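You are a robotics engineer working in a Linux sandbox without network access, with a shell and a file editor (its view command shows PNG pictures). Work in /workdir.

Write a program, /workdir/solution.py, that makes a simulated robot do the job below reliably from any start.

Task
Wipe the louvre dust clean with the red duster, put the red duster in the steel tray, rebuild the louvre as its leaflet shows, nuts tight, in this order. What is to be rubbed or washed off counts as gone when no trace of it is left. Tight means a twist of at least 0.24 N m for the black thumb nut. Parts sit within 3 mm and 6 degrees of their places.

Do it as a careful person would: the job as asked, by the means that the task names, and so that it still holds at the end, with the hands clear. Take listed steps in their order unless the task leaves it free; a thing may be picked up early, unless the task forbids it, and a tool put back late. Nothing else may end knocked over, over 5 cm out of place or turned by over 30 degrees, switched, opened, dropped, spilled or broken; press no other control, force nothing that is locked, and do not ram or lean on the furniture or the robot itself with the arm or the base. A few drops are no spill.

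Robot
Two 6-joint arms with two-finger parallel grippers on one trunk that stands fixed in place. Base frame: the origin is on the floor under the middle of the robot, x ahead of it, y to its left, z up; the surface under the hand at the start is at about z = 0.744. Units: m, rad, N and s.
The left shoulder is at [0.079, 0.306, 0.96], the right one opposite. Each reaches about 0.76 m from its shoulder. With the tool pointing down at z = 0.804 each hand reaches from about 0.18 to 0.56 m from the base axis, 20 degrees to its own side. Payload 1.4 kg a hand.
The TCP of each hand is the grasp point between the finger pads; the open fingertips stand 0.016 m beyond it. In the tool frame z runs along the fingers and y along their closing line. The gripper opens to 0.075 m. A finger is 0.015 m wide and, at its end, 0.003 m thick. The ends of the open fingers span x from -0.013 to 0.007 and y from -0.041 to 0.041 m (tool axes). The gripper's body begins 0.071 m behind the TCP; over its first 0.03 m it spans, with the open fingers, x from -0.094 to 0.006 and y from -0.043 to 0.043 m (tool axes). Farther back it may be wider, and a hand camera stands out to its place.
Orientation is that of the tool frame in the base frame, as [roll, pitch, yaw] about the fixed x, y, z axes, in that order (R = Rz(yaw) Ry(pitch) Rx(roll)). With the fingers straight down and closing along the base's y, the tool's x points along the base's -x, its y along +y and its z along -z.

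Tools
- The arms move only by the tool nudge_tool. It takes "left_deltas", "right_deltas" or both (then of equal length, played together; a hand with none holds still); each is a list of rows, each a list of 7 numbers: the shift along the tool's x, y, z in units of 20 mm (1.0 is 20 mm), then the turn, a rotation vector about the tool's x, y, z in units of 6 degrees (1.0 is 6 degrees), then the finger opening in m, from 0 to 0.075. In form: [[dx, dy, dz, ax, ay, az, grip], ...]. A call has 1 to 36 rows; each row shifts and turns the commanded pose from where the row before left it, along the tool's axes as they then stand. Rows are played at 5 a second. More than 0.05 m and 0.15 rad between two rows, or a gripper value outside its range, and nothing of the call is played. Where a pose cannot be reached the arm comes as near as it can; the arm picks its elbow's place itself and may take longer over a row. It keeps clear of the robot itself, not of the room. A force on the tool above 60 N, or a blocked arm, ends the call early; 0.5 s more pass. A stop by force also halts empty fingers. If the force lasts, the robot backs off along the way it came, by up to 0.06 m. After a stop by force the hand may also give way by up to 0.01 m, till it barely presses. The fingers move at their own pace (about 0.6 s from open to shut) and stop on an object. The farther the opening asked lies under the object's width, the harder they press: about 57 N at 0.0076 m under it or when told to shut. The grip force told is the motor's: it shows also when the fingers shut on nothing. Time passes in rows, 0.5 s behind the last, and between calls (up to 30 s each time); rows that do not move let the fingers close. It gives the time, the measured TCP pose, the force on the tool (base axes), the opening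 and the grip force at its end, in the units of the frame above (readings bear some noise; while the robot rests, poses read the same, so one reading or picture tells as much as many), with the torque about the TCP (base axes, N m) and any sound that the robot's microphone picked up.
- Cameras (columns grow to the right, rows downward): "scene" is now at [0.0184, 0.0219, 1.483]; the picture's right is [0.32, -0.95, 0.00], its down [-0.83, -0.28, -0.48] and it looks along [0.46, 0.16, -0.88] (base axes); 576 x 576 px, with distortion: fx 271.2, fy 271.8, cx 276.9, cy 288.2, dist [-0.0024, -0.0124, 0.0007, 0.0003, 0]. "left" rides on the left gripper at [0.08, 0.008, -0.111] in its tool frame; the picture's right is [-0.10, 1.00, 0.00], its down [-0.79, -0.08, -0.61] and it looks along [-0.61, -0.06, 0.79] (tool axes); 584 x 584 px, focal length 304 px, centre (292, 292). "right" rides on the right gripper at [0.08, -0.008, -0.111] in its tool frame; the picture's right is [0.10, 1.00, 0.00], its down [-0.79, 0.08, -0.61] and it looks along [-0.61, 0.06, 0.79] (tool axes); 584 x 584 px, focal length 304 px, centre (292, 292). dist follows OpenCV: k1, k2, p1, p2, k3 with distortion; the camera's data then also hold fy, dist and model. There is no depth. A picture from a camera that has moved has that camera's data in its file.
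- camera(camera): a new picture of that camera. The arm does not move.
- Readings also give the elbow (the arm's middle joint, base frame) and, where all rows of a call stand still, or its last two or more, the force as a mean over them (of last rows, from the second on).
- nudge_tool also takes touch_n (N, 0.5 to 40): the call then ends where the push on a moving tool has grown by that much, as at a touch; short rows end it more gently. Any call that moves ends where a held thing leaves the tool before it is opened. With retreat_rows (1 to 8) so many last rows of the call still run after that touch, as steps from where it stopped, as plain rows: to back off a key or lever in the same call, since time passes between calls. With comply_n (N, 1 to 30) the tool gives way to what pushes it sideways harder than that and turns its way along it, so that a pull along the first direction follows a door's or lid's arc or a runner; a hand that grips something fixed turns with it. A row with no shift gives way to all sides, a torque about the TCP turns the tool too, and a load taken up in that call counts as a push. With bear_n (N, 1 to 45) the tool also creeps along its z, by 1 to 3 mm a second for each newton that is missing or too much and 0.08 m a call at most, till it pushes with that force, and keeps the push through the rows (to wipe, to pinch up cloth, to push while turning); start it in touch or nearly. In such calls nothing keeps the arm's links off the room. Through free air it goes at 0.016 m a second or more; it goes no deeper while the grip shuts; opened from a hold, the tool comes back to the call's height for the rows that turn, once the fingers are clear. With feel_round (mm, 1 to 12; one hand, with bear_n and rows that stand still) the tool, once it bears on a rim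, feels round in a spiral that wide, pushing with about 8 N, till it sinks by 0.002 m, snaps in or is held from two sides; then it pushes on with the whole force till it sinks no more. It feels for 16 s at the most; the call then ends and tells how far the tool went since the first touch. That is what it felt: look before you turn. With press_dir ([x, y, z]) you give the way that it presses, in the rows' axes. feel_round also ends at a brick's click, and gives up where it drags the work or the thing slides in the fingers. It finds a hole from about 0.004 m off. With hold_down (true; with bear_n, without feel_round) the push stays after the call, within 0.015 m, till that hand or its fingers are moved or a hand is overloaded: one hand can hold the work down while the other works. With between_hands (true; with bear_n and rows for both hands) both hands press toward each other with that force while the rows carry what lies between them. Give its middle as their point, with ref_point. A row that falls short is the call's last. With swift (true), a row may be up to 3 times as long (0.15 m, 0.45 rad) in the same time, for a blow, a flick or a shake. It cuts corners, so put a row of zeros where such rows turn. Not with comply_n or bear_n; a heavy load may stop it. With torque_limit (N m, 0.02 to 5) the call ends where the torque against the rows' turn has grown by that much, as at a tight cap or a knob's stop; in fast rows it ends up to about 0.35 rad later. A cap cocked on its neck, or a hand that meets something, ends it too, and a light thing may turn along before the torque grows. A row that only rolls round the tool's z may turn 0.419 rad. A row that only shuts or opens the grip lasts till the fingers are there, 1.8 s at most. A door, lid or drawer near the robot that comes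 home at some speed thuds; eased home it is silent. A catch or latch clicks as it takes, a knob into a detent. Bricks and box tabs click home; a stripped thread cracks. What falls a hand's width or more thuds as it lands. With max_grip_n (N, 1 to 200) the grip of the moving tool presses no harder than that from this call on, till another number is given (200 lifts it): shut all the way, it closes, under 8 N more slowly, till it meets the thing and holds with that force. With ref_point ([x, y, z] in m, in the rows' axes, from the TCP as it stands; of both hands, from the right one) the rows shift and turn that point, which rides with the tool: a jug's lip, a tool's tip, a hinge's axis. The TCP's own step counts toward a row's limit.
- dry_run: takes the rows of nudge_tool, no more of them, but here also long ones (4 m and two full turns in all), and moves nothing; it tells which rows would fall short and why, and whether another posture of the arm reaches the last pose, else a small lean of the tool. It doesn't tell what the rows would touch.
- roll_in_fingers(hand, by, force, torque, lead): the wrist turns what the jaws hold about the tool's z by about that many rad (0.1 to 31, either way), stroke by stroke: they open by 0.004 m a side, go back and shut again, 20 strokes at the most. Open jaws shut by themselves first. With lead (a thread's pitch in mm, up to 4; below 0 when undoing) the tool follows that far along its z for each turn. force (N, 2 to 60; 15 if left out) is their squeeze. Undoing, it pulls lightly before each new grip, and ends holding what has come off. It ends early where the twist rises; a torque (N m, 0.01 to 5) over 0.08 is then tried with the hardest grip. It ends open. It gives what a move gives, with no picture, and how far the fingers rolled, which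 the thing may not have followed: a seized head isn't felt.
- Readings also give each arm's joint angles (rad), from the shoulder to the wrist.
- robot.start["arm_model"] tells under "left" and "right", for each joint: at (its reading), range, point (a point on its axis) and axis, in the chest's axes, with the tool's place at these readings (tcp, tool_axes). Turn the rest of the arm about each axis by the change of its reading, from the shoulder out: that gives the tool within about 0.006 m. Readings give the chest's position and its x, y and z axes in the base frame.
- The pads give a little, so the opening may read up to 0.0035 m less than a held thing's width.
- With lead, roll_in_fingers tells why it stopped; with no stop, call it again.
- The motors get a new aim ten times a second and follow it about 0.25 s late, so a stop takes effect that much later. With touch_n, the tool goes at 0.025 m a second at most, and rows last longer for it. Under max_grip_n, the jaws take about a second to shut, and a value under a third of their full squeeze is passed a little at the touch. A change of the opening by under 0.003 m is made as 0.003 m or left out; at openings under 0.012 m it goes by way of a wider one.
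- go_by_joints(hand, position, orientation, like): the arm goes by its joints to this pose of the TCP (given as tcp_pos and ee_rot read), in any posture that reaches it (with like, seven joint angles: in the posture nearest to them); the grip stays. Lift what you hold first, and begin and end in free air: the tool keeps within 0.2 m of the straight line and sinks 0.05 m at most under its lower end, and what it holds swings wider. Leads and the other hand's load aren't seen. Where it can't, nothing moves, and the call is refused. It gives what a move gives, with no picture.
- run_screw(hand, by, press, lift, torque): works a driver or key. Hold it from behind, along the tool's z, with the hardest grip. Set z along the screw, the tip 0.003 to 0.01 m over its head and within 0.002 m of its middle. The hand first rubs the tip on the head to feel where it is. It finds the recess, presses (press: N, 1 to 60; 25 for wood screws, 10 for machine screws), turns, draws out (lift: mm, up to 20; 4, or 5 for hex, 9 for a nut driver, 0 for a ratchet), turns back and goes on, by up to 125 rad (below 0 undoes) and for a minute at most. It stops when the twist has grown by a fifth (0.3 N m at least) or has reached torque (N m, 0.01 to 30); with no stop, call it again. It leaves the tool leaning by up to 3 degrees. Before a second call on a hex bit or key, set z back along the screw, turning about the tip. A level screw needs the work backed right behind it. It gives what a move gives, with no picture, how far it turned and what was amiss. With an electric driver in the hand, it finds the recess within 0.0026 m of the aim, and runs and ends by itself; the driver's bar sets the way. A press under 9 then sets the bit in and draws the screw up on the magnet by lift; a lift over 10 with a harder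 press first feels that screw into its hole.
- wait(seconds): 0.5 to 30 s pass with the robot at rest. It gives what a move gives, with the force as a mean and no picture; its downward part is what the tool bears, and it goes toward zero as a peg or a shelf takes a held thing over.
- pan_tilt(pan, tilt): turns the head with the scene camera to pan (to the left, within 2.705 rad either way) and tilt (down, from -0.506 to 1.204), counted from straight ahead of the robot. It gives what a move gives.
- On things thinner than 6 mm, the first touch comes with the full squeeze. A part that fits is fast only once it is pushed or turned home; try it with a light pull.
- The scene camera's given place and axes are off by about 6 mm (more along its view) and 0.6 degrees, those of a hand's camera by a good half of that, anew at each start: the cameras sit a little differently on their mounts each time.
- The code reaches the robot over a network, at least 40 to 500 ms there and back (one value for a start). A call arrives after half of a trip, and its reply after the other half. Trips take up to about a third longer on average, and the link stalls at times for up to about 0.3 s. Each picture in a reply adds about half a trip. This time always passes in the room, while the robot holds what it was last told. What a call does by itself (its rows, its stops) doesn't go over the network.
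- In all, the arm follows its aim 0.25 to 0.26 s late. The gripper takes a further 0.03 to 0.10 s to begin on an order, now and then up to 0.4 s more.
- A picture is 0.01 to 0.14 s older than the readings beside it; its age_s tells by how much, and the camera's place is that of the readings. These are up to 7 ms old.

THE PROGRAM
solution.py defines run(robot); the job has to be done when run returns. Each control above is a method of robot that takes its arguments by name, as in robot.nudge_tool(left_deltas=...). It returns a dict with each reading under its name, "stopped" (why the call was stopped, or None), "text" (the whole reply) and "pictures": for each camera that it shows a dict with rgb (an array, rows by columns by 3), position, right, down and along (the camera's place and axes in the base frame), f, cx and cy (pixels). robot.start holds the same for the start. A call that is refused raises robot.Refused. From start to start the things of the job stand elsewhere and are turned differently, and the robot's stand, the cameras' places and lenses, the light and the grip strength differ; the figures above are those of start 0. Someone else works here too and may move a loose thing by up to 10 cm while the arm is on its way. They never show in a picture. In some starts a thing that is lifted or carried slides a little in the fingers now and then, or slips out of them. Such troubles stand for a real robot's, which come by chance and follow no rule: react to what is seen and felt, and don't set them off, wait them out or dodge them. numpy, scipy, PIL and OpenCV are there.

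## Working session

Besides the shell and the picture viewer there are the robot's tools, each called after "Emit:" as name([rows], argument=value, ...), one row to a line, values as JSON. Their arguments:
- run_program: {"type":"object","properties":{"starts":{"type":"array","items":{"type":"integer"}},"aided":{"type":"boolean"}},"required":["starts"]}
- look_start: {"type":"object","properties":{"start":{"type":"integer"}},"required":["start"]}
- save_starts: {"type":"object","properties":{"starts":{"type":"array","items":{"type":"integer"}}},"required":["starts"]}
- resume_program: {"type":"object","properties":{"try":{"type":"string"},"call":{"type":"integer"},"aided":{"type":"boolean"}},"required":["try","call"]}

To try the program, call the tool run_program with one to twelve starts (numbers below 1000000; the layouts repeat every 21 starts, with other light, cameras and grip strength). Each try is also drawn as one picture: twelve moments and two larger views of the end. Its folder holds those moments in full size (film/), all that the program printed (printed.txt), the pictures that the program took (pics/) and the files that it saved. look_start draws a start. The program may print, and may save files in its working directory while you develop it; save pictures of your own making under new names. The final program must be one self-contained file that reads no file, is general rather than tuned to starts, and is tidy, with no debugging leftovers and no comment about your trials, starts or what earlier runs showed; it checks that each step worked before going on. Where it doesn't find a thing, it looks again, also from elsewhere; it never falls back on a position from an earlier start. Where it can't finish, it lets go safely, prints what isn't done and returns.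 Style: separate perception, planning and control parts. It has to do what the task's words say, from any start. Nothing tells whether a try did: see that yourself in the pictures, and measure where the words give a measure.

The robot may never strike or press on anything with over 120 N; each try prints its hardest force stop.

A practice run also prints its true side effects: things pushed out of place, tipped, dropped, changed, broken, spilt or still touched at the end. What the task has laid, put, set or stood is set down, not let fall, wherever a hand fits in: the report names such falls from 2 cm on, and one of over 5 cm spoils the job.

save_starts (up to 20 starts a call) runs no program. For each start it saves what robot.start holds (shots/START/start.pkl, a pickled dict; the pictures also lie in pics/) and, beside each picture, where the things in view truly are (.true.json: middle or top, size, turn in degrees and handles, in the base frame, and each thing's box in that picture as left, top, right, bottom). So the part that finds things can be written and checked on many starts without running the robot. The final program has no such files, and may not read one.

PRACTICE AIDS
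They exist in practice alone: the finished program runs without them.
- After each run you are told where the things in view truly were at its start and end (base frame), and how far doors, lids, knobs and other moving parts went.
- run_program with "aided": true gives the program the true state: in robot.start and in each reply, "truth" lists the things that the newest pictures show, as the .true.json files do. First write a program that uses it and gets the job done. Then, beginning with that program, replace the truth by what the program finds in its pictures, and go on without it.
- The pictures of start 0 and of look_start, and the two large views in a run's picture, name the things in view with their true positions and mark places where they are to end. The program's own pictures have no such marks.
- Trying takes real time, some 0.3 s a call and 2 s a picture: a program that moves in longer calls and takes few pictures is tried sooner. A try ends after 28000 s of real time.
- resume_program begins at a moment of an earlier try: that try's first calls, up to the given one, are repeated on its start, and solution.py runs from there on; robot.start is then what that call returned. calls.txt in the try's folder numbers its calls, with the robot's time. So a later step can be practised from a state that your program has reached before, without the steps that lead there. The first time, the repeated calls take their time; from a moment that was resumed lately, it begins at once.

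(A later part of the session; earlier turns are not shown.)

```bash
cd /workdir && cat src/85_handling.py
```

```text
# ======================================================================================================
# Control: taking parts up and fitting them
# ======================================================================================================


class Seat:
    """How a kind of part goes into its place, and where an end of it may stay (aside, up) if it does not.

    Lengths are in mm, and heights count from where the part ends.
    """

    def __init__(self, part, tones, misfits, clear, entry, rest=0, play=0.8, bias=0, leads_with=0, pitch=0, shown_at=0):
        self.part, self.tones, self.pitch = part, tones, pitch * DEG
        self.misfits = [np.array([0, aside, up]) * MM for aside, up in misfits]
        self.clear, self.entry, self.rest, self.play, self.bias, self.shown_at = np.array([clear, entry, rest, play, bias, shown_at]) * MM
        self.key = pose([leads_with * MM, 0, -part.size[2]])

    def holds(self, goal, place):
        """Whether a part that is seen at this place is down in the seat."""
        misses = ends_of(self.part, inv(goal) @ place) - ends_of(self.part, pose())
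        return bool(np.abs(misses[:, 1]).max() < 0.004 and misses[:, 2].max() < max(0.0045, self.clear / 4))


SEATS = {seat.part: seat for seat in (
    Seat(VANE, ["light", "yellow"], [(0, 26)], clear=26, entry=22, play=1.1, bias=1.4, shown_at=15),
    Seat(BAR, ["dark", "blue"], [(0, 8), (5, 8), (-5, 8)], clear=8, entry=8, shown_at=-14),
    Seat(STRIP, ["blue", "dark"], [(0, 20), (20, 0), (-20, 0)], clear=20, entry=20, leads_with=-148.5, pitch=-4),
    Seat(NUT, ["dark"], [], clear=14, entry=14, rest=5.5, bias=0.8))}


class Fitter:
    """Takes rigid parts up, sets them down and works them into their seats."""

    SAG = 0.012
    BEFORE_GRASP = [(-25, 0, 60), (-25, 0, 80), (-10, 0, 60), (0, 0, 60), (0, 0, 80), (0, 0, 100)]
    AFTER_RELEASE = np.array([(ahead, aside, up) for aside in (100, 70, 40) for up in (60, 90) for ahead in (-15, 10, -45)])

    def __init__(self, workplace):
        self.workplace, self.room = workplace, workplace.room
        self.grasp = self.in_hand = None
        self.misgrasps = self.misfits = 0

    @property
    def holding(self):
        if self.grasp is None:
            return False
        width, height = self.grasp.thing.part.size[1:]
        return 0.45 * width < self.grasp.arm.opening < 1.35 * width + height * abs(self.grasp.hold[2, 1])

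    def seen_again(self, thing, picture):
        """All things of this kind that a picture shows round the place of this one."""
        if not thing.on_frame:
            return self.workplace.take_stock(picture, [thing.part], self.room.area_round(place_of(thing.place), 0.11 + thing.part.size[0] / 2))
        fit = Fit(picture, thing.part, thing.place, spread((0.3, 0.5, 1), (3, 3, 1)), tones=SEATS[thing.part].tones)
        if fit.share < 0.45:
            return []
        thing.place = fit.place
        self.room.things.append(thing)
        return [thing]

    def look_closely(self, plan):
        """The thing that a plan is for, as the hand's camera sees it from just above, or else from farther off."""
        arm, thing = plan.arm, plan.thing
        self.workplace.use(arm)
        self.workplace.travel(arm, lookout(self.room, arm.calibration, plan.tool, self.BEFORE_GRASP), grip=Hand.OPEN)
        self.room.things.remove(thing)
        found = self.seen_again(thing, self.workplace.picture(arm))
        found = found or self.seen_again(thing, self.workplace.look(arm, thing.box().corners(), nearest=0.2))
        if not found:
            self.workplace.refuted.append(place_of(thing.place))
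            raise Trouble(f"the {thing.part.name} is not where it was seen")
        return min(found, key=lambda other: norm(place_of(inv(thing.place) @ other.place) / thing.part.size))

    def plan(self, things, goals):
        """A grasp for one of the goals; else one for a stopover; else a drag. Also tells whether it is the first."""
        part, arms = things[0].part, self.workplace.arms
        direct = plan = best_grasp(self.room, arms, things, goals)
        places = stopovers(self.room, arms, part, goals) if np.isinf(plan.cost) else []
        if places:
            plan = best_grasp(self.room, arms, things, places, rough=True)
        if np.isinf(plan.cost) and part is NUT:
            plan = best_drag(self.room, arms, things, lambda nut: best_grasp(self.room, arms, [nut], goals + places).cost < 4)
        if np.isinf(plan.cost):
            self.room.things = [thing for thing in self.room.things if thing not in things]
            raise Trouble(f"no hand can get at the {part.name}")
        return plan, plan is direct

    def take(self, things, goals):
        """Picks up the handiest of these things in such a way that it can go to one of the goals."""
        last = None
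        for _ in range(10):
            plan, direct = self.plan(things, goals)
            if not (last and last.arm is plan.arm and norm(untwist(inv(last.tool) @ plan.tool) * np.repeat([0.03, 1], 3)) < 0.03):
                things, last = [self.look_closely(plan)], plan
                continue
            if direct:
                return self.pick(plan)
            if isinstance(plan, Drag):
                plan.arm.drag(plan.tool, plan.way)
                plan.thing.place = shifted(plan.thing.place, 0.8 * plan.way)
            else:
                self.pick(plan)
                self.set_down()
            last = None
        raise Trouble(f"the {things[0].part.name} does not come to hand")

    def pick(self, grasp):
        arm, thing, tool = grasp.arm, grasp.thing, raised(grasp.tool, -0.002 * min(self.misgrasps, 2))
        above = raised(tool, grasp.grip.depth + 0.01)
        arm.glide(raised(tool, HOVER - 0.01), grasp.grip.opening, step=0.01)
        arm.glide(above, step=0.008)
        arm.settle(above, 0.0015)
        for _ in range(2):
            arm.press(tool)
            if abs(arm.miss(tool)[5]) < 0.002:
                break
        arm.set_fingers(0, grasp.grip.force)
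        self.grasp, self.room.held, self.misfits = grasp, thing, 0
        self.misgrasps = 0 if self.holding else self.misgrasps + 1
        self.in_hand = grasp.grip.between_pads(inv(arm.tool) @ thing.place @ grasp.turn, arm.opening)
        if self.holding:
            self.room.bare_stands += [(thing.part, box) for box in thing.stand]
            thing.stand = []
            arm.glide(raised(tool, HOVER), step=0.008)
        if not self.holding:
            raise Trouble(f"the fingers did not get the {thing.part.name}")

    def carry(self, height):
        """Brings the part over its goal and sees how it sits in the fingers."""
        arm, part, tool = self.grasp.arm, self.grasp.thing.part, self.grasp.goal @ inv(self.in_hand)
        seat = SEATS[part]
        tool = shifted(tool, seat.shown_at * self.grasp.goal[:3, 0])
        self.workplace.travel(arm, raised(tool, max(height + 0.02, 0.055)), apply(self.in_hand, part.skin() - self.SAG * UP))
        for lift in (0, 0.008):
            arm.glide(raised(tool, height + lift), step=0.008)
            picture = self.workplace.picture(arm)
            if not self.holding:
                raise Trouble(f"the {part.name} has slipped out of the fingers")
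            place = held_place(picture, part, arm.tool @ self.in_hand, arm.tool @ pose(Grip.PAD), seat.tones, 0.04 if lift or self.misfits else 0.022)
            if place is not None:
                self.in_hand = inv(arm.tool) @ place
                break

    def set_down(self):
        """Lowers the part onto a flat place."""
        self.carry(0.025)
        self.grasp.arm.glide(raised(self.grasp.goal @ inv(self.in_hand), 0.025))
        self.grasp.arm.press(raised(self.grasp.goal @ inv(self.in_hand), self.grasp.overhang - 0.002))
        self.release()

    def put_aside(self):
        """Sets the part down at a stopover that this grasp reaches, or else where it was taken from."""
        arm, thing = self.grasp.arm, self.grasp.thing
        places = [place @ turn for place in stopovers(self.room, self.workplace.arms, thing.part, [self.grasp.goal]) for turn in self.grasp.grip.turns]
        places = np.array([thing.place @ self.grasp.turn] + places)
        costs = hand_costs(self.room, arm.calibration, raised(places @ inv(self.in_hand), self.grasp.overhang + 0.005), arm.opening + 0.008, [thing])
        self.grasp.goal = places[np.argmin(np.r_[10, costs[1:]])]
        self.set_down()

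    def rake(self, nut, is_handy, goal):
        """Draws a far nut nearer with a trim strip, and puts the strip down on the way to its goal."""
        strokes = rake_strokes(self.room, nut, is_handy)
        if not strokes:
            raise Trouble("a nut cannot be drawn within reach")
        self.take(self.room.all_of(STRIP), [place for place, _ in strokes])
        _, way = min(strokes, key=lambda stroke: norm(place_of(stroke[0]) - place_of(self.grasp.goal)))
        self.carry(0.04)
        self.grasp.arm.drag(raised(self.grasp.goal @ inv(self.in_hand), -0.003), way)
        self.room.things.remove(nut)
        self.grasp.goal = goal
        self.put_aside()

    def insert(self):
        """Works the part into its seat. Tells whether it has gone in far enough to be let go."""
        arm, seat = self.grasp.arm, SEATS[self.grasp.thing.part]
        key, hold = self.grasp.goal @ seat.key, inv(self.in_hand @ seat.key)
        entering, point = key @ pose([seat.bias, 0, 0], rot_about(1, seat.pitch)) @ hold, place_of(inv(hold))
        self.misfits += 1
        arm.poise(raised(entering, seat.clear + 0.004), point, seat.play)
        if not self.work_in(entering, point, seat):
            return False
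        if seat.part is STRIP:
            return self.swing_onto_far_stud(key, hold)
        arm.press(raised(entering, seat.rest - 0.003))
        if arm.miss(entering)[5] > seat.rest + 0.003:
            arm.play(arm.led(shifted(entering, np.c_[np.tile(circle(0.003, count=6), (2, 1)), np.full(12, seat.rest - 0.003)])))
            arm.press(raised(entering, seat.rest - 0.003))
        return self.holding and arm.miss(entering)[5] < seat.clear - 0.001

    def work_in(self, tool, point, seat):
        """Presses the part past the height at which it enters its seat; where it stays on top, it feels round ever wider."""
        arm = self.grasp.arm
        for reach in (0, 0.004) if seat.part is NUT else (0, 0.004, 0.007):
            if reach:
                arm.comb(raised(tool, arm.miss(tool)[5] + 0.001), point, reach)
            arm.press(shifted(tool, np.r_[bool(reach) * arm.miss(tool)[3:5], seat.entry - 0.01]))
            miss = (apply(arm.tool, [point]) - apply(tool, [point]))[0]
            if miss[2] < seat.entry - 0.0048:
                return norm(miss[:2]) < 0.009
        return miss[2] < seat.entry - 0.0015 if seat.part is BAR else self.is_caught(tool, point)

    def is_caught(self, tool, point):
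        """Whether the seat keeps a point of the part from moving sideways. A part that has slid in the fingers is in sooner."""
        arm, places = self.grasp.arm, []
        tool, aside = raised(tool, arm.miss(tool)[5] + 0.001), 0.008 * self.grasp.goal[:3, 1]
        for side in (1, -1, 0):
            arm.press(shifted(tool, side * aside), step=0.004)
            places.append(apply(arm.tool, [point])[0])
        return norm(places[0] - places[1]) < 0.007

    def swing_onto_far_stud(self, key, hold):
        """With the strip on its near stud, swings it about that stud until it is seen to lie flat and straight."""
        arm, low = self.grasp.arm, raised(key, 0.001)
        arm.press(low @ hold)
        for swing in (1.0, 1.7, 2.5, 3.2):
            yaws = swing * DEG * np.sin(np.arange(1, 17) * np.pi / 8)
            arm.play(arm.led(low @ flat_pose(0, 0, 0, yaws) @ hold))
            fit = Fit(self.workplace.picture(arm), STRIP, self.grasp.goal, spread((0.5, 2.5, 1.2), 0.7), key, tones=SEATS[STRIP].tones)
            if fit.share > 0.45 and fit.place[2, 3] - self.grasp.goal[2, 3] < 0.0075:
                return abs(fit.motion[2]) < 1.8 * DEG
        return False

    def release(self):
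        arm, thing = self.grasp.arm, self.grasp.thing
        arm.play([arm.q, arm.q], [arm.grip, thing.part.size[1] + 0.009])
        thing.place, self.grasp, self.room.held = self.grasp.goal, None, None
        arm.glide(raised(arm.tool, 0.04), step=0.008)

    def sits_right(self, arm, tool, part, goal, rest=0.0):
        """Looks at a seat from both sides of the tool pose that served it. Tells whether the part is down in it."""
        seat, pictures = SEATS[part], []
        self.workplace.use(arm)
        for side in (1, -1):
            view = lookout(self.room, arm.calibration, tool, self.AFTER_RELEASE * [1, side, 1], steeply=True)
            self.workplace.travel(arm, view, grip=Hand.OPEN)
            pictures.append(self.workplace.picture(arm))
        self.room.things = [thing for thing in self.room.things if not (thing.part is part and SEARCHES[part].overlap(goal, thing.place))]
        screens = [thing.box() for thing in self.room.things if thing.fitted]
        seen = seated_place(pictures, part, raised(goal, rest), seat.misfits, seat.tones, screens)
        if seen is None:
            return False
        fitted = seat.holds(raised(goal, rest), seen)
        self.room.things.append(Thing(part, goal if fitted else seen, fitted))
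        return fitted


class NutDriver:
    """Turns a nut down its stud stroke by stroke. The light grip slips before it could harm the thread."""

    RUNNING_GRIP, TIGHTENING_GRIP = 20, 50
    SEATED, TIGHT = 0.14, 0.45
    ROW_TURN = 0.25

    def __init__(self, workplace, nut):
        self.turning = min((Turning(workplace.room, arm, nut) for arm in workplace.arms),
                           key=lambda turning: turning.cost + 0.4 * turning.arm.parked)
        if np.isinf(self.turning.cost):
            raise Trouble("no hand can turn the nut")
        self.arm, self.yaw = self.turning.arm, (self.turning.first + self.turning.last) / 2
        workplace.use(self.arm)
        workplace.travel(self.arm, raised(self.turning.tools(self.yaw), HOVER), grip=Hand.OPEN)
        workplace.picture(self.arm)
        self.arm.glide(raised(self.turning.tools(self.yaw), 0.025), Turning.OPENING, step=0.008)
        self.arm.settle(raised(self.turning.tools(self.yaw), 0.025), 0.002)
        self.arm.press(self.turning.tools(self.yaw))

    def sweep(self, start, end):
        return np.linspace(start, end, int(abs(end - start) / self.ROW_TURN) + 2)[1:]

    def stroke(self, start, end, force):
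        """Opens, goes round to the start, shuts and turns to the end. Tells whether the nut held back."""
        back, forth = np.r_[self.yaw, self.sweep(self.yaw, start)], np.r_[start, self.sweep(start, end)]
        joints = self.arm.led(self.turning.tools(np.r_[back, forth]))
        joints[0] = self.arm.aimed_joints
        grips = np.r_[np.full(len(back), Turning.OPENING), np.zeros(len(forth))]
        slipped = not self.arm.play(joints, grips, may_stop=True, swift=True, max_grip_n=force)
        self.yaw = min(forth, key=lambda yaw: norm(self.arm.miss(self.turning.tools(yaw))[:3]))
        return slipped or self.arm.moment[2] > self.SEATED

    def tighten(self):
        """Turns on in small steps with a firm grip. Tells whether the nut stood the twist that makes it tight."""
        start = min(self.turning.first, (self.turning.first + self.turning.last) / 2 + 0.35)
        self.stroke(start, start, self.TIGHTENING_GRIP)
        for _ in range(7):
            yaws = np.linspace(self.yaw, self.yaw - 0.11, 4)[1:]
            self.arm.play(self.arm.led(self.turning.tools(yaws)), may_stop=True)
            self.yaw = yaws[-1]
            if self.arm.moment[2] > self.TIGHT:
                return True
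        return False

    def run_down(self):
        first, last = self.turning.first, self.turning.last
        strokes = range(int(9 * 2 * np.pi / (first - last)))
        tight = any(self.stroke(first, last, self.RUNNING_GRIP) and self.tighten() for _ in strokes) or self.tighten()
        self.arm.play([self.arm.q, self.arm.q], [self.arm.grip, Turning.OPENING], may_stop=True)
        self.arm.glide(raised(self.arm.tool, 0.04), Turning.OPENING, step=0.008)
        return tight


# ======================================================================================================
# Control: working with the duster
# ======================================================================================================


class Wiper:
    """Pinches the duster up, wipes with it and lays it down."""

    ALOFT = 0.14
    LANES = np.array([(128, -132), (128, 132), (138, 132), (138, -132), (146, -132), (146, 132), (133, 132), (133, -132)]) * MM

    def __init__(self, workplace):
        self.workplace, self.room, self.arm = workplace, workplace.room, None

    def aloft(self, tool):
        return within_reach(self.arm.calibration, raised(tool, self.ALOFT - tool[2, 3]))

    def load(self):
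        hanging = place_of(self.arm.tool) + np.array([(0.04, 0, -0.1), (-0.04, 0, -0.1), (0, 0.04, -0.1), (0, -0.04, -0.1)])
        return apply(inv(self.arm.tool), hanging)

    def has_duster(self):
        """Whether the duster hangs from the fingers; if not, where it lies is no longer known."""
        if self.arm is not None and self.arm.opening < 0.002:
            picture = self.workplace.picture(self.arm)
            red = picture.share_of("red", apply(self.arm.tool, np.stack(grid((0.012, 0.018), span(0.006, 0.003), [0.016]), -1)))
            if not red or red < 0.3:
                self.room.things.remove(self.room.held)
                self.arm = self.room.held = None
        return self.arm is not None

    def pinches(self, cloth):
        return {arm: Pinch(self.room, arm, cloth) for arm in self.workplace.arms}

    def is_handy(self, cloth):
        return min(pinch.cost for pinch in self.pinches(cloth).values()) < 1.3

    def drawn_near(self):
        """Finds the duster, and draws it nearer if a hand could at best pinch its hem."""
        for drags_left in (2, 1, 0):
            self.workplace.find({DUSTER: 1})
            cloths = self.room.all_of(DUSTER)
            if not cloths:
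                raise Trouble("the duster is not to be found")
            drag = drags_left and not self.is_handy(cloths[0]) and best_drag(self.room, self.workplace.arms, cloths, self.is_handy)
            if not drag or np.isinf(drag.cost):
                return cloths[0]
            self.come_over(drag.arm, drag.tool, drag.thing)
            drag.arm.drag(drag.tool, drag.way)
            self.room.things.remove(drag.thing)

    def come_over(self, arm, tool, cloth):
        self.workplace.use(arm)
        self.workplace.travel(arm, within_reach(arm.calibration, raised(tool, 0.09)), grip=Hand.OPEN)
        red = self.workplace.picture(arm).share_of("red", cloth.points[norm(cloth.points - place_of(tool)) < 0.06])
        if red is not None and red < 0.65:
            self.room.things.remove(cloth)
            raise Trouble("the duster is not where it was seen")

    def take(self, pinch):
        arm, cloth = pinch.arm, pinch.cloth
        if np.isinf(pinch.cost):
            self.room.things.remove(cloth)
            raise Trouble("no hand can get at the duster")
        self.come_over(arm, pinch.tool, cloth)
        arm.glide(raised(pinch.tool, 0.05), Pinch.OPENING, step=0.01)
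        arm.press(pinch.tool)
        arm.set_fingers(0)
        self.arm, self.room.held = arm, cloth
        arm.glide(raised(pinch.tool, HOVER), step=0.012)
        arm.glide(self.aloft(pinch.tool), step=0.02)
        if not self.has_duster():
            raise Trouble("the fingers did not get the duster")

    def fetch_for(self, points):
        """Gets the duster into a hand that reaches these points, by way of the other hand if need be."""
        costs = {arm: leaning(self.room, arm, points)[1] for arm in self.workplace.arms}
        if np.isinf(min(costs.values())):
            raise Trouble("no hand reaches there with the duster")
        for _ in range(3):
            if not self.has_duster():
                pinches = self.pinches(self.drawn_near())
                self.take(pinches[min(pinches, key=lambda arm: pinches[arm].cost + min(costs[arm], 12))])
            if np.isfinite(costs[self.arm]):
                return
            self.lay(self.meeting_place())
        raise Trouble("the duster cannot be handed over")

    def meeting_place(self):
        """Where this hand can lay the duster down and the other can pinch it up."""
        other = self.workplace.other(self.arm)
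        spots = free_spots(self.room, [arm.calibration for arm in self.workplace.arms], 0.05, most=8)
        loose = [thing.box() for thing in self.room.things if thing.part is not DUSTER]
        spots += [spot for spot in np.array([(0, v, TABLE) for v in (-0.06, -0.03, 0, 0.03)]) if self.room.distance(spot[None, None], loose)[0] > 0.045]
        costs = [leaning(self.room, self.arm, [spot + 0.02 * UP])[1] + Pinch(self.room, other, Cloth(spot[None], np.ones(1))).cost for spot in spots]
        if not np.isfinite(costs).any():
            raise Trouble("there is no place to hand the duster over")
        return spots[np.argmin(costs)]

    def lay(self, spot):
        """Lowers the duster onto a spot, lets go and looks where it lies."""
        arm, tips = self.arm, spot + 0.02 * UP
        tool = on_fingertips(tips, leaning(self.room, arm, [tips])[0])
        self.workplace.travel(arm, self.aloft(tool), self.load())
        arm.glide(raised(tool, HOVER), step=0.015)
        arm.press(tool, step=0.01)
        arm.set_fingers(0.035)
        self.room.things.remove(self.room.held)
        arm.glide(raised(tool, HOVER), Hand.OPEN, step=0.01)
        arm.glide(self.aloft(tool), step=0.02)
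        self.arm = self.room.held = None
        self.workplace.overview([DUSTER, TRAY])

    def stroke_ends(self):
        return np.c_[self.LANES, np.full(len(self.LANES), 0.008)]

    def wipe(self, depth):
        """Lands the duster on the far rail so that it trails inward, and strokes to and fro along the band."""
        arm = self.arm
        axes = leaning(self.room, arm, self.stroke_ends())[0]
        self.workplace.travel(arm, self.aloft(on_fingertips(np.array([0.06, -0.06, 0]), axes)), self.load())
        arm.press(on_fingertips(np.r_[self.LANES[0], 0.012], axes), step=0.015)
        path = np.vstack([np.linspace(a, b, int(norm(b - a) / 0.02) + 2)[1:] for a, b in zip(self.LANES, self.LANES[1:])])
        arm.play(arm.led(on_fingertips(np.c_[path, np.full(len(path), -depth)], axes)))
        arm.glide(self.aloft(arm.tool), step=0.02)

    def dust_left(self):
        """Looks at the band from several places, past the duster. Tells whether any dust shows."""
        clean, dusty = np.zeros(len(BAND)), np.zeros(len(BAND))
        for v in (-0.07, 0.07, -0.13, 0.13, 0.0):
            if ((clean > 0) & (clean >= dusty)).mean() > 0.997:
                break
            joints, _ = viewpoint(self.room, self.arm.calibration, self.arm.q, [(0.15, v, 0)], nearest=0.2, gap=0.01, load=self.load())
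            if joints is not None:
                self.arm.play(self.workplace.way_to(self.arm, joints, self.load()))
                seen, dust = dust_in(self.workplace.picture(self.arm))
                clean, dusty = clean + (seen & ~dust), dusty + dust
        return (dusty > clean).sum() > 5
```

```bash
cd /workdir && cat src/80_cell.py src/90_job.py; cat dev/build.py dev/job.py dev/log.py dev/x2.py dev/compat.py
```

```text
# ======================================================================================================
# Control: looking, and moving through the room
# ======================================================================================================


SURVEY = [np.stack(grid(u + span(0.1, 0.025), v + span(0.125, 0.025), [TABLE]), -1)
          for u, v in ((0, 0.47), (0, 0.3), (0.24, 0.47), (0.26, 0.22), (0.26, 0), (0.26, -0.25), (0, -0.3), (0.03, -0.47))]


class Workplace:
    """The two arms, the cameras and what is known of the room. One arm works while the other is parked."""

    def __init__(self, robot):
        self.robot = robot
        self.arms = [Arm(robot, "left", 1), Arm(robot, "right", -1)]
        self.scene_whites, self.refuted = [], []
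        self.base = inv(self.frame_in_base())
        self.room = Room(self.base)
        for arm in self.arms:
            mount = camera_mount(Picture(robot.start["pictures"][arm.name]), arm.reading, arm.opening)
            arm.calibration = Calibration(arm.kinematics, self.base, mount)
        self.room.table, self.room.leaflet = find_furniture(self.scene_picture(robot.start))

    def clear_view(self):
        """Parks both arms, turns the head to the frame and takes stock of the furniture."""
        frame = place_of(inv(self.base))
        self.robot.pan_tilt(pan=float(np.arctan2(frame[1], frame[0] + 0.05) / 2), tilt=1.0)
        for arm in self.arms[::-1]:
            self.park(arm)
        table, self.room.leaflet = find_furniture(self.scene_picture())
        if table[3] > self.room.table[3] + 0.05:
            self.arms[0].parked = False
        self.room.table = np.r_[table[0], max(table[1], self.room.table[1]), table[2], max(table[3], self.room.table[3])]
        if not self.arms[0].parked:
            self.clear_view()

    def frame_in_base(self):
        place = find_frame(Picture(self.robot.start["pictures"]["scene"]))
        for pan in (0.0, 0.6, -0.6):
            if place is None:
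                self.robot.pan_tilt(pan=pan, tilt=1.0)
                place = find_frame(Picture(self.robot.camera(camera="scene")["pictures"]["scene"]))
        if place is None:
            raise Trouble("the louvre's frame is not to be seen")
        return place

    def screens(self):
        """Blocks that may hide the frame's edges."""
        blocks = [thing.box(0.001) for thing in self.room.things if thing.fitted]
        return blocks + [Box(raised(block.middle, 0.011), (0.009, 0.009, 0.022)) for block in STUD_BLOCKS]

    def register(self, picture, doubt, whites):
        """Sets a picture's camera pose by the frame's edges and its colours by the frame's white."""
        fit = Fit(picture, FRAME, pose(), doubt, picture.camera, self.screens())
        found = fit.matched > 40 and fit.share > 0.55
        if found:
            picture.camera = inv(fit.place) @ picture.camera
            white = white_in(picture, self.screens())
            whites += [] if white is None else [white]
        picture.balance(np.median(whites, 0) if whites else np.ones(3))
        return fit if found else None

    def scene_picture(self, reply=None):
        picture = Picture((reply or self.robot.camera(camera="scene"))["pictures"]["scene"])
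        picture.camera = self.base @ picture.told
        picture.cover(self.arms[0].silhouette() + self.arms[1].silhouette() + [self.room.platform.corners()], 6)
        self.register(picture, spread(0.5, 5), self.scene_whites)
        return picture

    def picture(self, arm):
        """A picture from a hand's camera. Each one that shows the frame also improves the arm's calibration."""
        picture = Picture(self.robot.camera(camera=arm.name)["pictures"][arm.name])
        arm.q = arm.kinematics.inverse(picture.told @ inv(arm.told_mount))
        picture.camera = arm.calibration.camera(arm.q)
        blocks = [apply(arm.tool, corners) for corners in Hand.blocks_in_view(arm.opening)]
        picture.cover(blocks, 3)
        picture.cover(self.other(arm).silhouette() + [self.room.platform.corners(0.01)], 10)
        fit = self.register(picture, 2.25 * arm.calibration.doubt(arm.q), arm.whites)
        if fit:
            arm.calibration.learn(arm.q, picture.camera, fit.information)
        return picture

    def way_to(self, arm, joints, load=None, grip=None):
        """Rows that take an arm to these joint angles round all that stands in the room."""
        opening = max(arm.opening, grip or 0)
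        path, gap = route(self.room, arm.calibration, arm.aimed_joints, joints, opening, load)
        return arm.paced(path, 1.0 if load is None else 0.7)

    def travel(self, arm, tool, load=None, grip=None):
        arm.play(self.way_to(arm, arm.calibration.joints(tool), load, grip), grip)
        arm.anchor()

    def park(self, arm):
        if not arm.parked:
            self.room.idle_arm = self.other(arm).blocks()
            arm.play(self.way_to(arm, parking_place(self.room, arm.calibration)))
            arm.parked = True
        self.room.idle_arm = arm.blocks()

    def other(self, arm):
        return self.arms[arm is self.arms[0]]

    def use(self, arm):
        """Clears the way for an arm, and calibrates it before its first work."""
        self.park(self.other(arm))
        if not arm.calibration.views:
            self.calibrate(arm)

    def look(self, arm, points, **wishes):
        joints, _ = viewpoint(self.room, arm.calibration, arm.q, points, **wishes)
        if joints is None:
            raise Trouble(f"the {arm.name} hand finds no place to look from")
        arm.play(self.way_to(arm, joints, grip=Hand.OPEN), Hand.OPEN)
        return self.picture(arm)

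    def calibrate(self, arm):
        outward = -place_of(arm.calibration.root)
        heading, side = np.arctan2(outward[1], outward[0]), arm.kinematics.side
        whole = [(-0.1, -0.13, 0), (-0.1, 0.13, 0), (0.15, 0.13, 0), (0.15, -0.13, 0)]
        self.look(arm, whole, nearest=0.3, gap=0.06)
        for u, v, turn, nearest in ((0.06, 0.1, 55, 0.2), (-0.04, 0.1, -15, 0.17), (0.05, -0.06, -55, 0.2), (0.1, 0, 10, 0.24)):
            self.look(arm, (u, side * v, 0), yaw=heading + side * turn * DEG, nearest=nearest, gap=0.04)
        if len(arm.calibration.views) < 3:
            raise Trouble(f"the {arm.name} camera does not find the frame")

    def take_stock(self, picture, parts, area=None):
        """Puts what a picture shows of these kinds of things in place of what was known of them there."""
        room, fresh = self.room, []
        area = room.table if area is None else area
        for part in parts:
            view = picture if part is DUSTER else picture.without(room.all_but(part))
            known = [thing for thing in room.all_of(part) if not thing.on_frame]
            found = things_in(view, part, area)
            for old in known:
                points = apply(old.place, part.skin())
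                in_sight = view.shows(points) & (points[:, :2] > area[::2]).all(1) & (points[:, :2] < area[1::2]).all(1)
                if in_sight.mean() > 0.85 or any(new.is_same_as(old) for new in found):
                    room.things.remove(old)
            room.things += found
            fresh += found
        return fresh

    def overview(self, parts):
        for arm in self.arms:
            self.park(arm)
        picture = self.scene_picture()
        for thing in self.take_stock(picture, parts):
            if any(norm(place_of(thing.place) - place) < 0.015 for place in self.refuted):
                self.room.things.remove(thing)
        return picture

    def nearest_arm(self, point):
        return min(self.arms, key=lambda arm: norm(place_of(arm.calibration.root) - point))

    def find(self, wanted):
        """Looks until as many loose things of each kind are known as wanted: from above, then with the hands."""
        def lacking():
            return [part for part, count in wanted.items() if len(self.room.all_of(part)) < count]

        if lacking():
            picture = self.overview(lacking())
            for points in sorted(SURVEY, key=lambda points: picture.shows(points, FRAME_BLOCKS).mean()):
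                if lacking():
                    arm = self.nearest_arm(points.mean(0))
                    self.use(arm)
                    self.take_stock(self.look(arm, points, nearest=0.22, gap=0.05), lacking())


# ======================================================================================================
# The job
# ======================================================================================================


class Job:
    """The task's steps in their order. Each one checks its result, and raises Trouble to be tried again."""

    TRIES = 7
    STOCK = {DUSTER: 1, TRAY: 1, STRIP: 2, VANE: 9, BAR: 1, NUT: 4}
    STRIP_GOALS = [flat_pose(u, 0, STRIP.size[2], np.pi / 2) for u in STUDS[::2, 0]]
    NUT_GOALS = [pose([*stud, STRIP.size[2] + NUT.size[2]]) for stud in STUDS]

    def __init__(self, robot):
        self.robot, self.workplace, self.at_seat, self.rakings_left = robot, None, None, 4
        self.steps = [("finding the louvre and its parts", "look_round"), ("wiping the dust off", "wipe"),
                      ("putting the duster in the tray", "stow_duster"), ("clearing the frame's opening", "clear_opening")]
        self.steps += [(f"fitting vane {i + 1}", "fit", VANE, pose([0, v, 0])) for i, v in enumerate(SLOTS)]
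        self.steps += [("fitting the tie bar", "fit", BAR, flat_pose(0, 0, 0.008, np.pi / 2))]
        self.steps += [("bringing the nuts within reach", "gather_nuts")]
        self.steps += [(f"fitting trim strip {i + 1}", "fit", STRIP, goal) for i, goal in enumerate(self.STRIP_GOALS)]
        self.steps += [(f"fitting and tightening nut {i + 1}", "screw_on", goal) for i, goal in enumerate(self.NUT_GOALS)]

    def look_round(self):
        if self.workplace is None:
            self.workplace = Workplace(self.robot)
            self.room, self.fitter, self.wiper = self.workplace.room, Fitter(self.workplace), Wiper(self.workplace)
        self.workplace.clear_view()
        self.workplace.find(self.STOCK)

    def wipe(self):
        for depth in (0.003, 0.006, 0.009):
            self.wiper.fetch_for(self.wiper.stroke_ends())
            self.wiper.wipe(depth)
            if not self.wiper.dust_left():
                return
        raise Trouble("some dust is still to be seen")

    def stow_duster(self):
        self.workplace.find({TRAY: 1})
        if not self.room.all_of(TRAY):
            raise Trouble("the tray is not to be found")
        tray = self.room.all_of(TRAY)[0]
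        floor = place_of(tray.place) - (TRAY.size[2] - 0.004) * UP
        self.wiper.fetch_for([floor + 0.02 * UP])
        self.wiper.lay(floor)
        if not self.room.all_of(TRAY):
            self.room.things.append(tray)
        if not any(cloth.lies_in(self.room.all_of(TRAY)[0]) for cloth in self.room.all_of(DUSTER)):
            raise Trouble("the duster does not lie inside the tray")

    def clear_opening(self):
        """Nuts that lie inside the frame would be shut in by the vanes, so they are set aside first."""
        opening = np.stack(grid((-0.07, 0.07), (-0.13, 0.13), [TABLE]), -1)
        arm = self.workplace.nearest_arm(np.zeros(3))
        for _ in range(5):
            self.workplace.use(arm)
            self.workplace.take_stock(self.workplace.look(arm, opening, nearest=0.18), [NUT], np.array([-0.1, 0.1, -0.16, 0.16]))
            inside = [nut for nut in self.room.all_of(NUT) if (np.abs(place_of(nut.place)[:2]) < (0.085, 0.135)).all()]
            if not inside:
                return
            spots = free_spots(self.room, [arm.calibration], 0.05) or free_spots(self.room, [arm.calibration], 0.03)
            self.fitter.take(inside, [pose(spot + NUT.size[2] * UP) for spot in spots])
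            self.fitter.set_down()
        raise Trouble("a nut still lies inside the frame")

    def gather_nuts(self):
        """A nut that the fingers cannot get behind is raked nearer while there is still a loose strip to do it with."""
        arms = self.workplace.arms
        if self.fitter.holding:
            self.fitter.put_aside()
        while self.rakings_left:
            self.workplace.find({NUT: len(STUDS), STRIP: 1})
            far = [nut for nut in self.room.all_of(NUT) if is_out_of_reach(self.room, arms, nut)]
            if not far or not self.room.all_of(STRIP):
                return
            self.rakings_left -= 1
            self.fitter.rake(far[0], lambda nut: best_grasp(self.room, arms, [nut], [nut.place]).cost < 2, self.STRIP_GOALS[0])

    def fetch(self, part, goal):
        self.workplace.find({part: 1})
        things = self.room.all_of(part)
        if not things:
            raise Trouble(f"no {part.name} is to be found")
        things = [thing for thing in things if thing.on_frame] or things
        if part is VANE:
            things = sorted(things, key=lambda thing: -thing.place[1, 3])[:1]
        self.fitter.take(things, [goal])

    def fit(self, part, goal):
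        """After a try that got as far as the seat, looks there first, so that no seat gets a second part."""
        fitter, seat = self.fitter, SEATS[part]
        if fitter.holding and fitter.misfits > 1 and part is not VANE:
            fitter.put_aside()
        elif not fitter.holding and self.at_seat and fitter.sits_right(*self.at_seat, part, goal, seat.rest):
            return
        if not fitter.holding:
            self.fetch(part, goal)
        fitter.carry(seat.clear + 0.012)
        self.at_seat = fitter.grasp.arm, fitter.grasp.goal @ fitter.grasp.hold
        if not fitter.insert():
            raise Trouble(f"the {part.name} does not go into its seat")
        fitter.release()
        if not fitter.sits_right(*self.at_seat, part, goal, seat.rest):
            raise Trouble(f"the {part.name} is not seen down in its seat")

    def screw_on(self, goal):
        self.fit(NUT, goal)
        nut = min(self.room.all_of(NUT, fitted=True), key=lambda nut: norm(place_of(nut.place) - place_of(goal)))
        driver = NutDriver(self.workplace, nut)
        self.at_seat = driver.arm, driver.arm.tool
        tight = driver.run_down()
        if not (self.fitter.sits_right(*self.at_seat, NUT, goal) and tight):
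            raise Trouble("the nut has not come down tight")

    def recover(self):
        """Backs the hands off the work, and forgets a part that a hand has lost."""
        if self.fitter.grasp and not self.fitter.holding:
            self.fitter.grasp.arm.set_fingers(self.fitter.grasp.arm.opening + 0.012)
            self.room.things.remove(self.room.held)
            self.fitter.grasp = self.room.held = None
        for arm in self.workplace.arms:
            if arm.tool[2, 3] < 0.06:
                arm.press(within_reach(arm.calibration, raised(arm.tool, 0.07 - arm.tool[2, 3])), step=0.008)

    def do(self, action, *arguments):
        """Tries a step a few times. Gives what was wrong in the end, or None."""
        problem = self.at_seat = None
        for attempt in range(self.TRIES):
            try:
                if attempt and self.workplace:
                    self.recover()
                return getattr(self, action)(*arguments)
            except Trouble as trouble:
                problem = str(trouble)
        return problem

    def finish(self):
        """Puts down what a hand may still hold, and takes the hands clear."""
        self.recover()
        if self.fitter.holding:
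            self.fitter.put_aside()
        if self.wiper.has_duster():
            self.wiper.lay(place_of(self.room.held.place) - DUSTER.size[2] * UP)
        for arm in self.workplace.arms:
            self.workplace.park(arm)

    def run(self):
        problem = None
        while self.steps and not problem:
            problem = self.do(*self.steps[0][1:])
            if not problem:
                self.steps.pop(0)
        if self.workplace:
            self.do("finish")
        if problem:
            print(f"Not done, as {problem}: " + ", ".join(step[0] for step in self.steps) + ".")


def run(robot):
    Job(robot).run()
"""build.py [devfile ...]: concatenates src/*.py (and dev files) into solution.py; lib.py always gets src alone."""
import glob,sys
src=''.join(open(f).read() for f in sorted(glob.glob('/workdir/src/*.py')))
open('/workdir/dev/lib.py','w').write(src)
if sys.argv[1:]!=['lib']:
    open('/workdir/solution.py','w').write(src+''.join('\n\n'+(open('/workdir/dev/'+f).read() if f.endswith('.py') else f+'\n') for f in sys.argv[1:]))
def before(cls,name,fn):
    f=getattr(cls,name)
    def g(self,*a,**k): fn(self,*a,**k);return f(self,*a,**k)
    setattr(cls,name,g)
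_LF=[None]
wrap_method(Fit,'__init__',lambda f,r,*a,**k:_LF.__setitem__(0,f))
FT=lambda:f'fit {_LF[0].matched}/{_LF[0].seen}/{_LF[0].total} {(_LF[0].motion*SC).round(1)}'
Trouble.__init__=lambda s,*a:LOG('TROUBLE',*a)
before(Job,'do',lambda j,*a:checkpoint(j,j.robot,j.steps[0][0] if j.steps and a[0]!='finish' else 'finish'))
wrap_method(Workplace,'take_stock',lambda c,r,p,parts,*a:LOG('stock',' '.join(f'{t.part.name.split()[-1]}({t.place[0,3]*1000:.0f},{t.place[1,3]*1000:.0f})' for t in r),[len(c.room.all_of(P)) for P in Job.STOCK]))
before(Fitter,'pick',lambda s,g:LOG('grasp',g.arm.name,round(g.cost,2),TL(g.tool),'->',TL(g.goal@g.hold)))
wrap_method(Arm,'set_fingers',lambda a,r,*x:LOG('fingers',a.opening,a.squeeze))
_KD=[]
wrap_method(Arm,'press',lambda a,r,T,**k:(LOG(' press',(a.miss(T)*SC).round(1)[3:],a.force[2]),_KD.append((a.name,a.q,a.aimed_joints,a.force,a.moment))))
before(Arm,'comb',lambda a,T,p,r:LOG('comb',r*1000))
wrap_method(Arm,'poise',lambda a,r,T,*x:LOG(' poise',(a.miss(T)*SC).round(1)[2:]))
wrap_method(Fitter,'carry',lambda s,r,h:LOG('held',FT(),TRUE(s.workplace,s.grasp.thing.part.name,place_of(_LF[0].place)),'mine',P6(s.grasp.arm.tool@s.in_hand@pose([0,0,-s.grasp.thing.part.size[2]/2]))))
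wrap_method(Fitter,'swing_onto_far_stud',lambda s,r,*a:LOG('swung',r,FT()))
wrap_method(Fitter,'work_in',lambda s,r,T,p,e:LOG('in',r,s.grasp.thing.part.name[-3:],((apply(s.grasp.arm.tool,[p])-apply(T,[p]))[0]@s.grasp.goal[:3,:3]*1000).round(1)))
wrap_method(Fitter,'is_caught',lambda s,r,*a:LOG('caught',r))
_H={}
def _slid(a,r,rep):
    j=_H.get('job');f=j and getattr(j,'fitter',None)
    if not(f and f.grasp and f.grasp.arm is a and f.in_hand is not None): return
    P=f.grasp.thing.part;c=apply(a.tool@f.in_hand,[[0,0,-P.size[2]/2]])[0]
    if _H.get('g') is not f.grasp: _H.update(g=f.grasp,p=None,lost=False)
    if not f.holding and a.opening<P.size[1] and not _H['lost']: LOG('  LOST',P.name,a.opening,(c*1000).round());_H['lost']=True
    ts=sorted([(apply(j.workplace.base,[t['centre']])[0],t) for t in rep.get('truth',[]) if P.name in t['name'] and 'centre' in t],key=lambda x:norm(x[0]-c))[:1]
    if ts and norm(ts[0][0]-c)<0.06 and f.holding:
        p=apply(inv(a.tool),[ts[0][0]-_OFF(j.workplace)])[0];p=apply(inv(f.grasp.hold@pose()) if 0 else f.grasp.hold,[p])[0]
        if _H['p'] is None: _H['p']=p
        elif norm(p-_H['p'])>0.0035: LOG('  SLID',P.name.split()[-1],((p-_H['p'])*1000).round(),'tilt',ts[0][1].get('tilt'),'h',round(c[2]*1000));_H['p']=p
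def _OFF(c):
    TRUE(c,'',0*UP) if not hasattr(c,'Fi') else 0
    return -apply(c.Fi@inv(c.base),[[0,0,0]])[0] if hasattr(c,'Fi') else 0
wrap_method(Arm,'take',_slid)
wrap_method(Fitter,'sits_right',lambda s,r,a,T,P,g,*x:LOG('sits',r,TRUE(s.workplace,P.name,place_of(g))))
wrap_method(Arm,'settle',lambda a,r,T,*x:'VERB' in globals() and LOG('  settle q',((a.q-a.calibration.joints(T))*1000).round(),'aim',((a.aimed_joints-a.calibration.joints(T))*1000).round(),'lag',(a.lag*1000).round()))
before(Arm,'drag',lambda a,T,w:LOG('drag',a.name,TL(T),w*1000))
def _far(j):
    j.workplace.find({NUT:1});n=max(j.room.all_of(NUT),key=lambda n:min(norm(place_of(n.place)-place_of(a.calibration.root)) for a in j.workplace.arms));j.fitter.take([n],[pose([*STUDS[0],0.019])]);j.fitter.put_aside()
Job.far=_far
_TW=[]
wrap_method(NutDriver,'stroke',lambda s,r,*a:_TW.append('S' if s.arm.stopped else round(float(s.arm.moment[2])*100)))
wrap_method(NutDriver,'tighten',lambda s,r:_TW.append('T%d'%round(s.arm.moment[2]*100)))
def _rd(s,r): LOG('driven',r,s.arm.name,round((s.turning.first-s.turning.last)/DEG),TL(s.turning.tools(0.))[-20:],*_TW);_TW.clear()
wrap_method(NutDriver,'run_down',_rd)
before(Wiper,'take',lambda s,p:LOG('pinch',p.arm.name,round(p.cost,2),TL(p.tool),P6(p.cloth.place)))
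wrap_method(Wiper,'wipe',lambda s,r,d:LOG('wiped',TL(s.arm.tool)))
wrap_method(Wiper,'dust_left',lambda s,r:LOG('dust left',r))
wrap_method(Cloth,'lies_in',lambda s,r,t:LOG('in tray',r,(lambda l:((np.abs(l)<TRAY.size[:2]/2+0.008).all(1).mean().round(2),l.mean(0)*1000))(apply(inv(t.place),s.points)[:,:2])))
def _wrapf(name,after):
    f=globals()[name]
    def g(*a,**k):
        r=f(*a,**k);after(r,*a,**k);return r
    globals()[name]=g
_wrapf('dust_in',lambda r,p:LOG('dust',r[0].mean().round(2),r[1].sum()))
_wrapf('seated_place',lambda r,p,P,g,*a:LOG('  seen',r is not None and (untwist(inv(g)@r)*SC)[[1,5]].round(1)))
_wrapf('route',lambda r,*a:r[1]<0.003 and LOG('ROUTE GAP',round(r[1]*1000,1)))
def run(robot):
    robot=Spy(robot)
    try:
        job=restore(robot) or Job(robot)
        if 'STEPS' in globals(): job.steps=STEPS(job.steps)
        _H['job']=job
        job.run()
        while 'GOON' in globals() and len(job.steps)>1 and job.workplace: LOG('SKIPPED',job.steps.pop(0)[0]);job.run()
        LOG('END t',robot.t,'real',round(_time.time()-_T0),'left',len(job.steps))
    except Exception: LOG(_tb.format_exc());print(_tb.format_exc()[-200:])
    dump(robot,kd=_KD)
import pickle as _pk,time as _time,os as _os,traceback as _tb
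np.set_printoptions(precision=2,suppress=True,linewidth=200)
SC=np.array([57.3]*3+[1000]*3)
_LOG=open('log.txt','w');_N=[0];_PICS=[];_T0=_time.time();_CELL=[None]
def LOG(*a): print(f'[{_N[0]}]',*a,file=_LOG,flush=True)
def P6(T): return np.r_[place_of(T)*1000,yaw_of(T)/DEG].round(1)
def TL(T):
    R=T[:3,:3];yaw=np.arctan2(-R[0,1],R[1,1]);return f'{(place_of(T)*1000).round(1)} yaw {yaw/DEG:.1f} tilt {np.arcsin(np.clip(-R[2,0],-1,1))/DEG:.1f} roll {np.arcsin(R[2,1])/DEG:.1f}'
class Spy:
    def __init__(s,robot): s.r=robot;s.start=robot.start;s.Refused=robot.Refused;s.truth={};s.t=0;s.last=robot.start;s.note(robot.start)
    def note(s,r):
        s.t=r.get('t',s.t)
        for t in r.get('truth',[]): s.truth[(t['name'],tuple(np.round(t.get('centre') or t['top'],2)))]=t
    def watch(s,r):
        c=_CELL[0];old=s.__dict__.setdefault('seen',[])
        for t in r.get('truth',[]):
            if not c or t['name'] in('red duster','louvre dust'): continue
            p=apply(c.base,[t.get('centre') or t['top']])[0];same=[o for o in old if o[0]==t['name'] and norm(o[1]-p)<0.013]
            o=min(same,key=lambda o:norm(o[1]-p)) if same else None
            if o is None: old.append([t['name'],p])
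            elif norm(o[1]-p)>0.002:
                if p[2]<-0.008 and o[1][2]<-0.008 and not(abs(p[0])<.03 and abs(p[1])<.14 and 'vane' in t['name']): LOG('  MOVED',t['name'].split()[-1],(o[1]*1000).round()[:2],'by',((p-o[1])*1000).round(),t.get('tilt'))
                o[1]=p
    def __getattr__(s,n):
        f=getattr(s.r,n)
        def g(**k):
            try: r=f(**k)
            except Exception as e: LOG('REFUSED',n,e);raise
            _N[0]+=1;s.note(r);s.watch(r);s.last=r
            if r.get('stopped'): LOG('STOPPED',n,r['stopped'],{a:b for a,b in k.items() if 'deltas' not in a})
            for line in r['text'].split('\n'):
                key=line.split(':')[0]
                if not(key in r and key not in('sound',) or line.startswith(('t:','truth')) or not line.strip()) and n!='camera': LOG('TEXT',line[:300])
            return r
        return g
def wrap_method(cls,name,after):
    f=getattr(cls,name)
    def g(self,*a,**k):
        r=f(self,*a,**k);after(self,r,*a,**k);return r
    setattr(cls,name,g)
def _keep(cell,p,*a,**k):
    name=a[0].name if a and isinstance(a[0],Arm) else 'scene';arm=a[0] if name!='scene' else None
    _PICS.append(dict(n=_N[0],cam=name,camera=p.camera,blind=np.packbits(p.blind>0),shape=p.blind.shape,white=np.median((arm.whites if arm else cell.scene_whites) or [np.ones(3)],0),tool=arm.tool if arm else None,opening=arm.opening if arm else None,things=[(t.part.name,t.place,t.fitted) for t in cell.room.things],fits=[]));p.rec=_PICS[-1];_CELL[0]=cell
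    if arm: LOG('pic',name,TL(arm.tool),'frame',getattr(p,'frame',None),'rest',arm.calibration.rest*SC)
wrap_method(Workplace,'picture',_keep);wrap_method(Workplace,'scene_picture',_keep)
def _fit(f,r,picture,shape,*a,**k):
    if shape is FRAME: picture.frame=(f.matched,f.seen)
    elif hasattr(picture,'rec') and hasattr(shape,'name'): picture.rec['fits'].append((shape.name,f.place,f.matched,f.seen))
wrap_method(Fit,'__init__',_fit)
def dump(robot,**extra):
    c=_CELL[0];_pk.dump(dict(pics=_PICS,truth=list(robot.truth.values()),base=c and c.base,table=c and c.room.table,leaflet=c and [(b.middle,b.half) for b in c.room.leaflet],**extra),open('data.pkl','wb'))
class _Pk(_pk.Pickler):
    def persistent_id(s,o):
        if isinstance(o,Spy): return 'ROBOT'
        if isinstance(o,Grip): return 'GRIPS[%s]'%s.persistent_id(o.part)
        if isinstance(o,(type,Part,Shape)):
            for k,v in globals().items():
                if v is o and (not isinstance(o,type) or o.__module__==Box.__module__): return k
def checkpoint(obj,robot,name=''):
    with open(f'state{_N[0]}.pkl','wb') as f: _Pk(f,2).dump((obj,robot.truth))
    LOG('=== CHECKPOINT',name,'t',robot.t,'real',round(_time.time()-_T0))
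def restore(robot):
    if 'RESUME' not in globals(): return None
    class U(_pk.Unpickler):
        def persistent_load(s,k): return robot if k=='ROBOT' else eval(k)
    obj,robot.truth=U(open(f'/workdir/runs/{RESUME[0]}/state{RESUME[1]}.pkl','rb')).load();_N[0]=RESUME[1];return obj
def TRUE(c,name,near):
    r=c.robot
    if not hasattr(c,'Fi'):
        d=[t for t in r.truth.values() if t['name']=='louvre dust']
        if not d: return ''
        c.Fi=pose([-0.0015,0.001,0])@inv(flat_pose(*d[0]['centre'],-yaw_of(c.base))@pose([-0.135,0,0]))
    ts=sorted([(apply(c.Fi,[t['centre']])[0],t) for t in r.last.get('truth',[]) if name in t['name'] and 'centre' in t],key=lambda x:norm(x[0]-near))[:1]
    return ['true']+[((p*1000).round(1).tolist(),t.get('tilt')) for p,t in ts]
print=lambda *a,_p=print,**k:_p(*a,**k) if k else LOG("PRINT",str(a[0])[:90])
exec(open('/workdir/dev/compat.py').read())
import random
_DROPS=[]
def _drop(j,part,goal,right=False):
    f,c=j.fitter,j.workplace
    if f.holding: f.put_aside()
    if right: f.take(sorted(j.room.all_of(VANE),key=lambda t:t.place[1,3])[:1],[goal])
    else: j.fetch(part,goal)
    arm=f.grasp.arm;tool=raised(f.grasp.goal@inv(f.in_hand),0.058)
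    rows=c.way_to(arm,arm.calibration.joints(tool),apply(f.in_hand,part.skin()-f.SAG*UP));m=min(_R.choice([0,1,2,3,4,5,6,7,8]),len(rows)-2)
    arm.play(rows[:m+2],[0]*m+[part.size[1]+0.008]*2,may_stop=True)
    lost=arm.tool@f.in_hand;j.room.things.remove(j.room.held);f.grasp=j.room.held=None
    arm.play([arm.aimed_joints]*3);n0=_N[0];truths=[]
    base=flat_pose(lost[0,3],lost[1,3],-0.02,yaw_of(lost))
    for side in (0,1,-1):
        pts=apply(base,np.stack(grid(np.linspace(-1,1,5)*(part.size[0]/2+0.02),side*0.07+span(0.05,0.05),[0]),-1))
        try: c.look(arm,pts,nearest=0.22);truths+=j.robot.last.get('truth',[])
        except Trouble: pass
    for a in c.arms: c.park(a)
    c.scene_picture();truths+=j.robot.last.get('truth',[])
    _DROPS.append(dict(part=part.name,lost=lost,n0=n0,n1=_N[0],truth=truths,m=m));_pk.dump(_DROPS,open('drops.pkl','wb'))
Job.drop=_drop
def STEPS(s):
    global _R
    _R=random.Random(_os.urandom(4));k=_R.choice([0,1,2,3,4,5,6])
    return s[:1]+s[3:4+k]+[('drop vane','drop',VANE,s[4+k][3]),('drop bar','drop',BAR,s[13][3]),('drop strip','drop',STRIP,s[15][3]),('drop vane2','drop',VANE,s[12][3],True)]
Room.bare_stands=[];Fitter.misgrasps=Fitter.misfits=0;Job.at_seat=None
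Job.rakings_left=4
```

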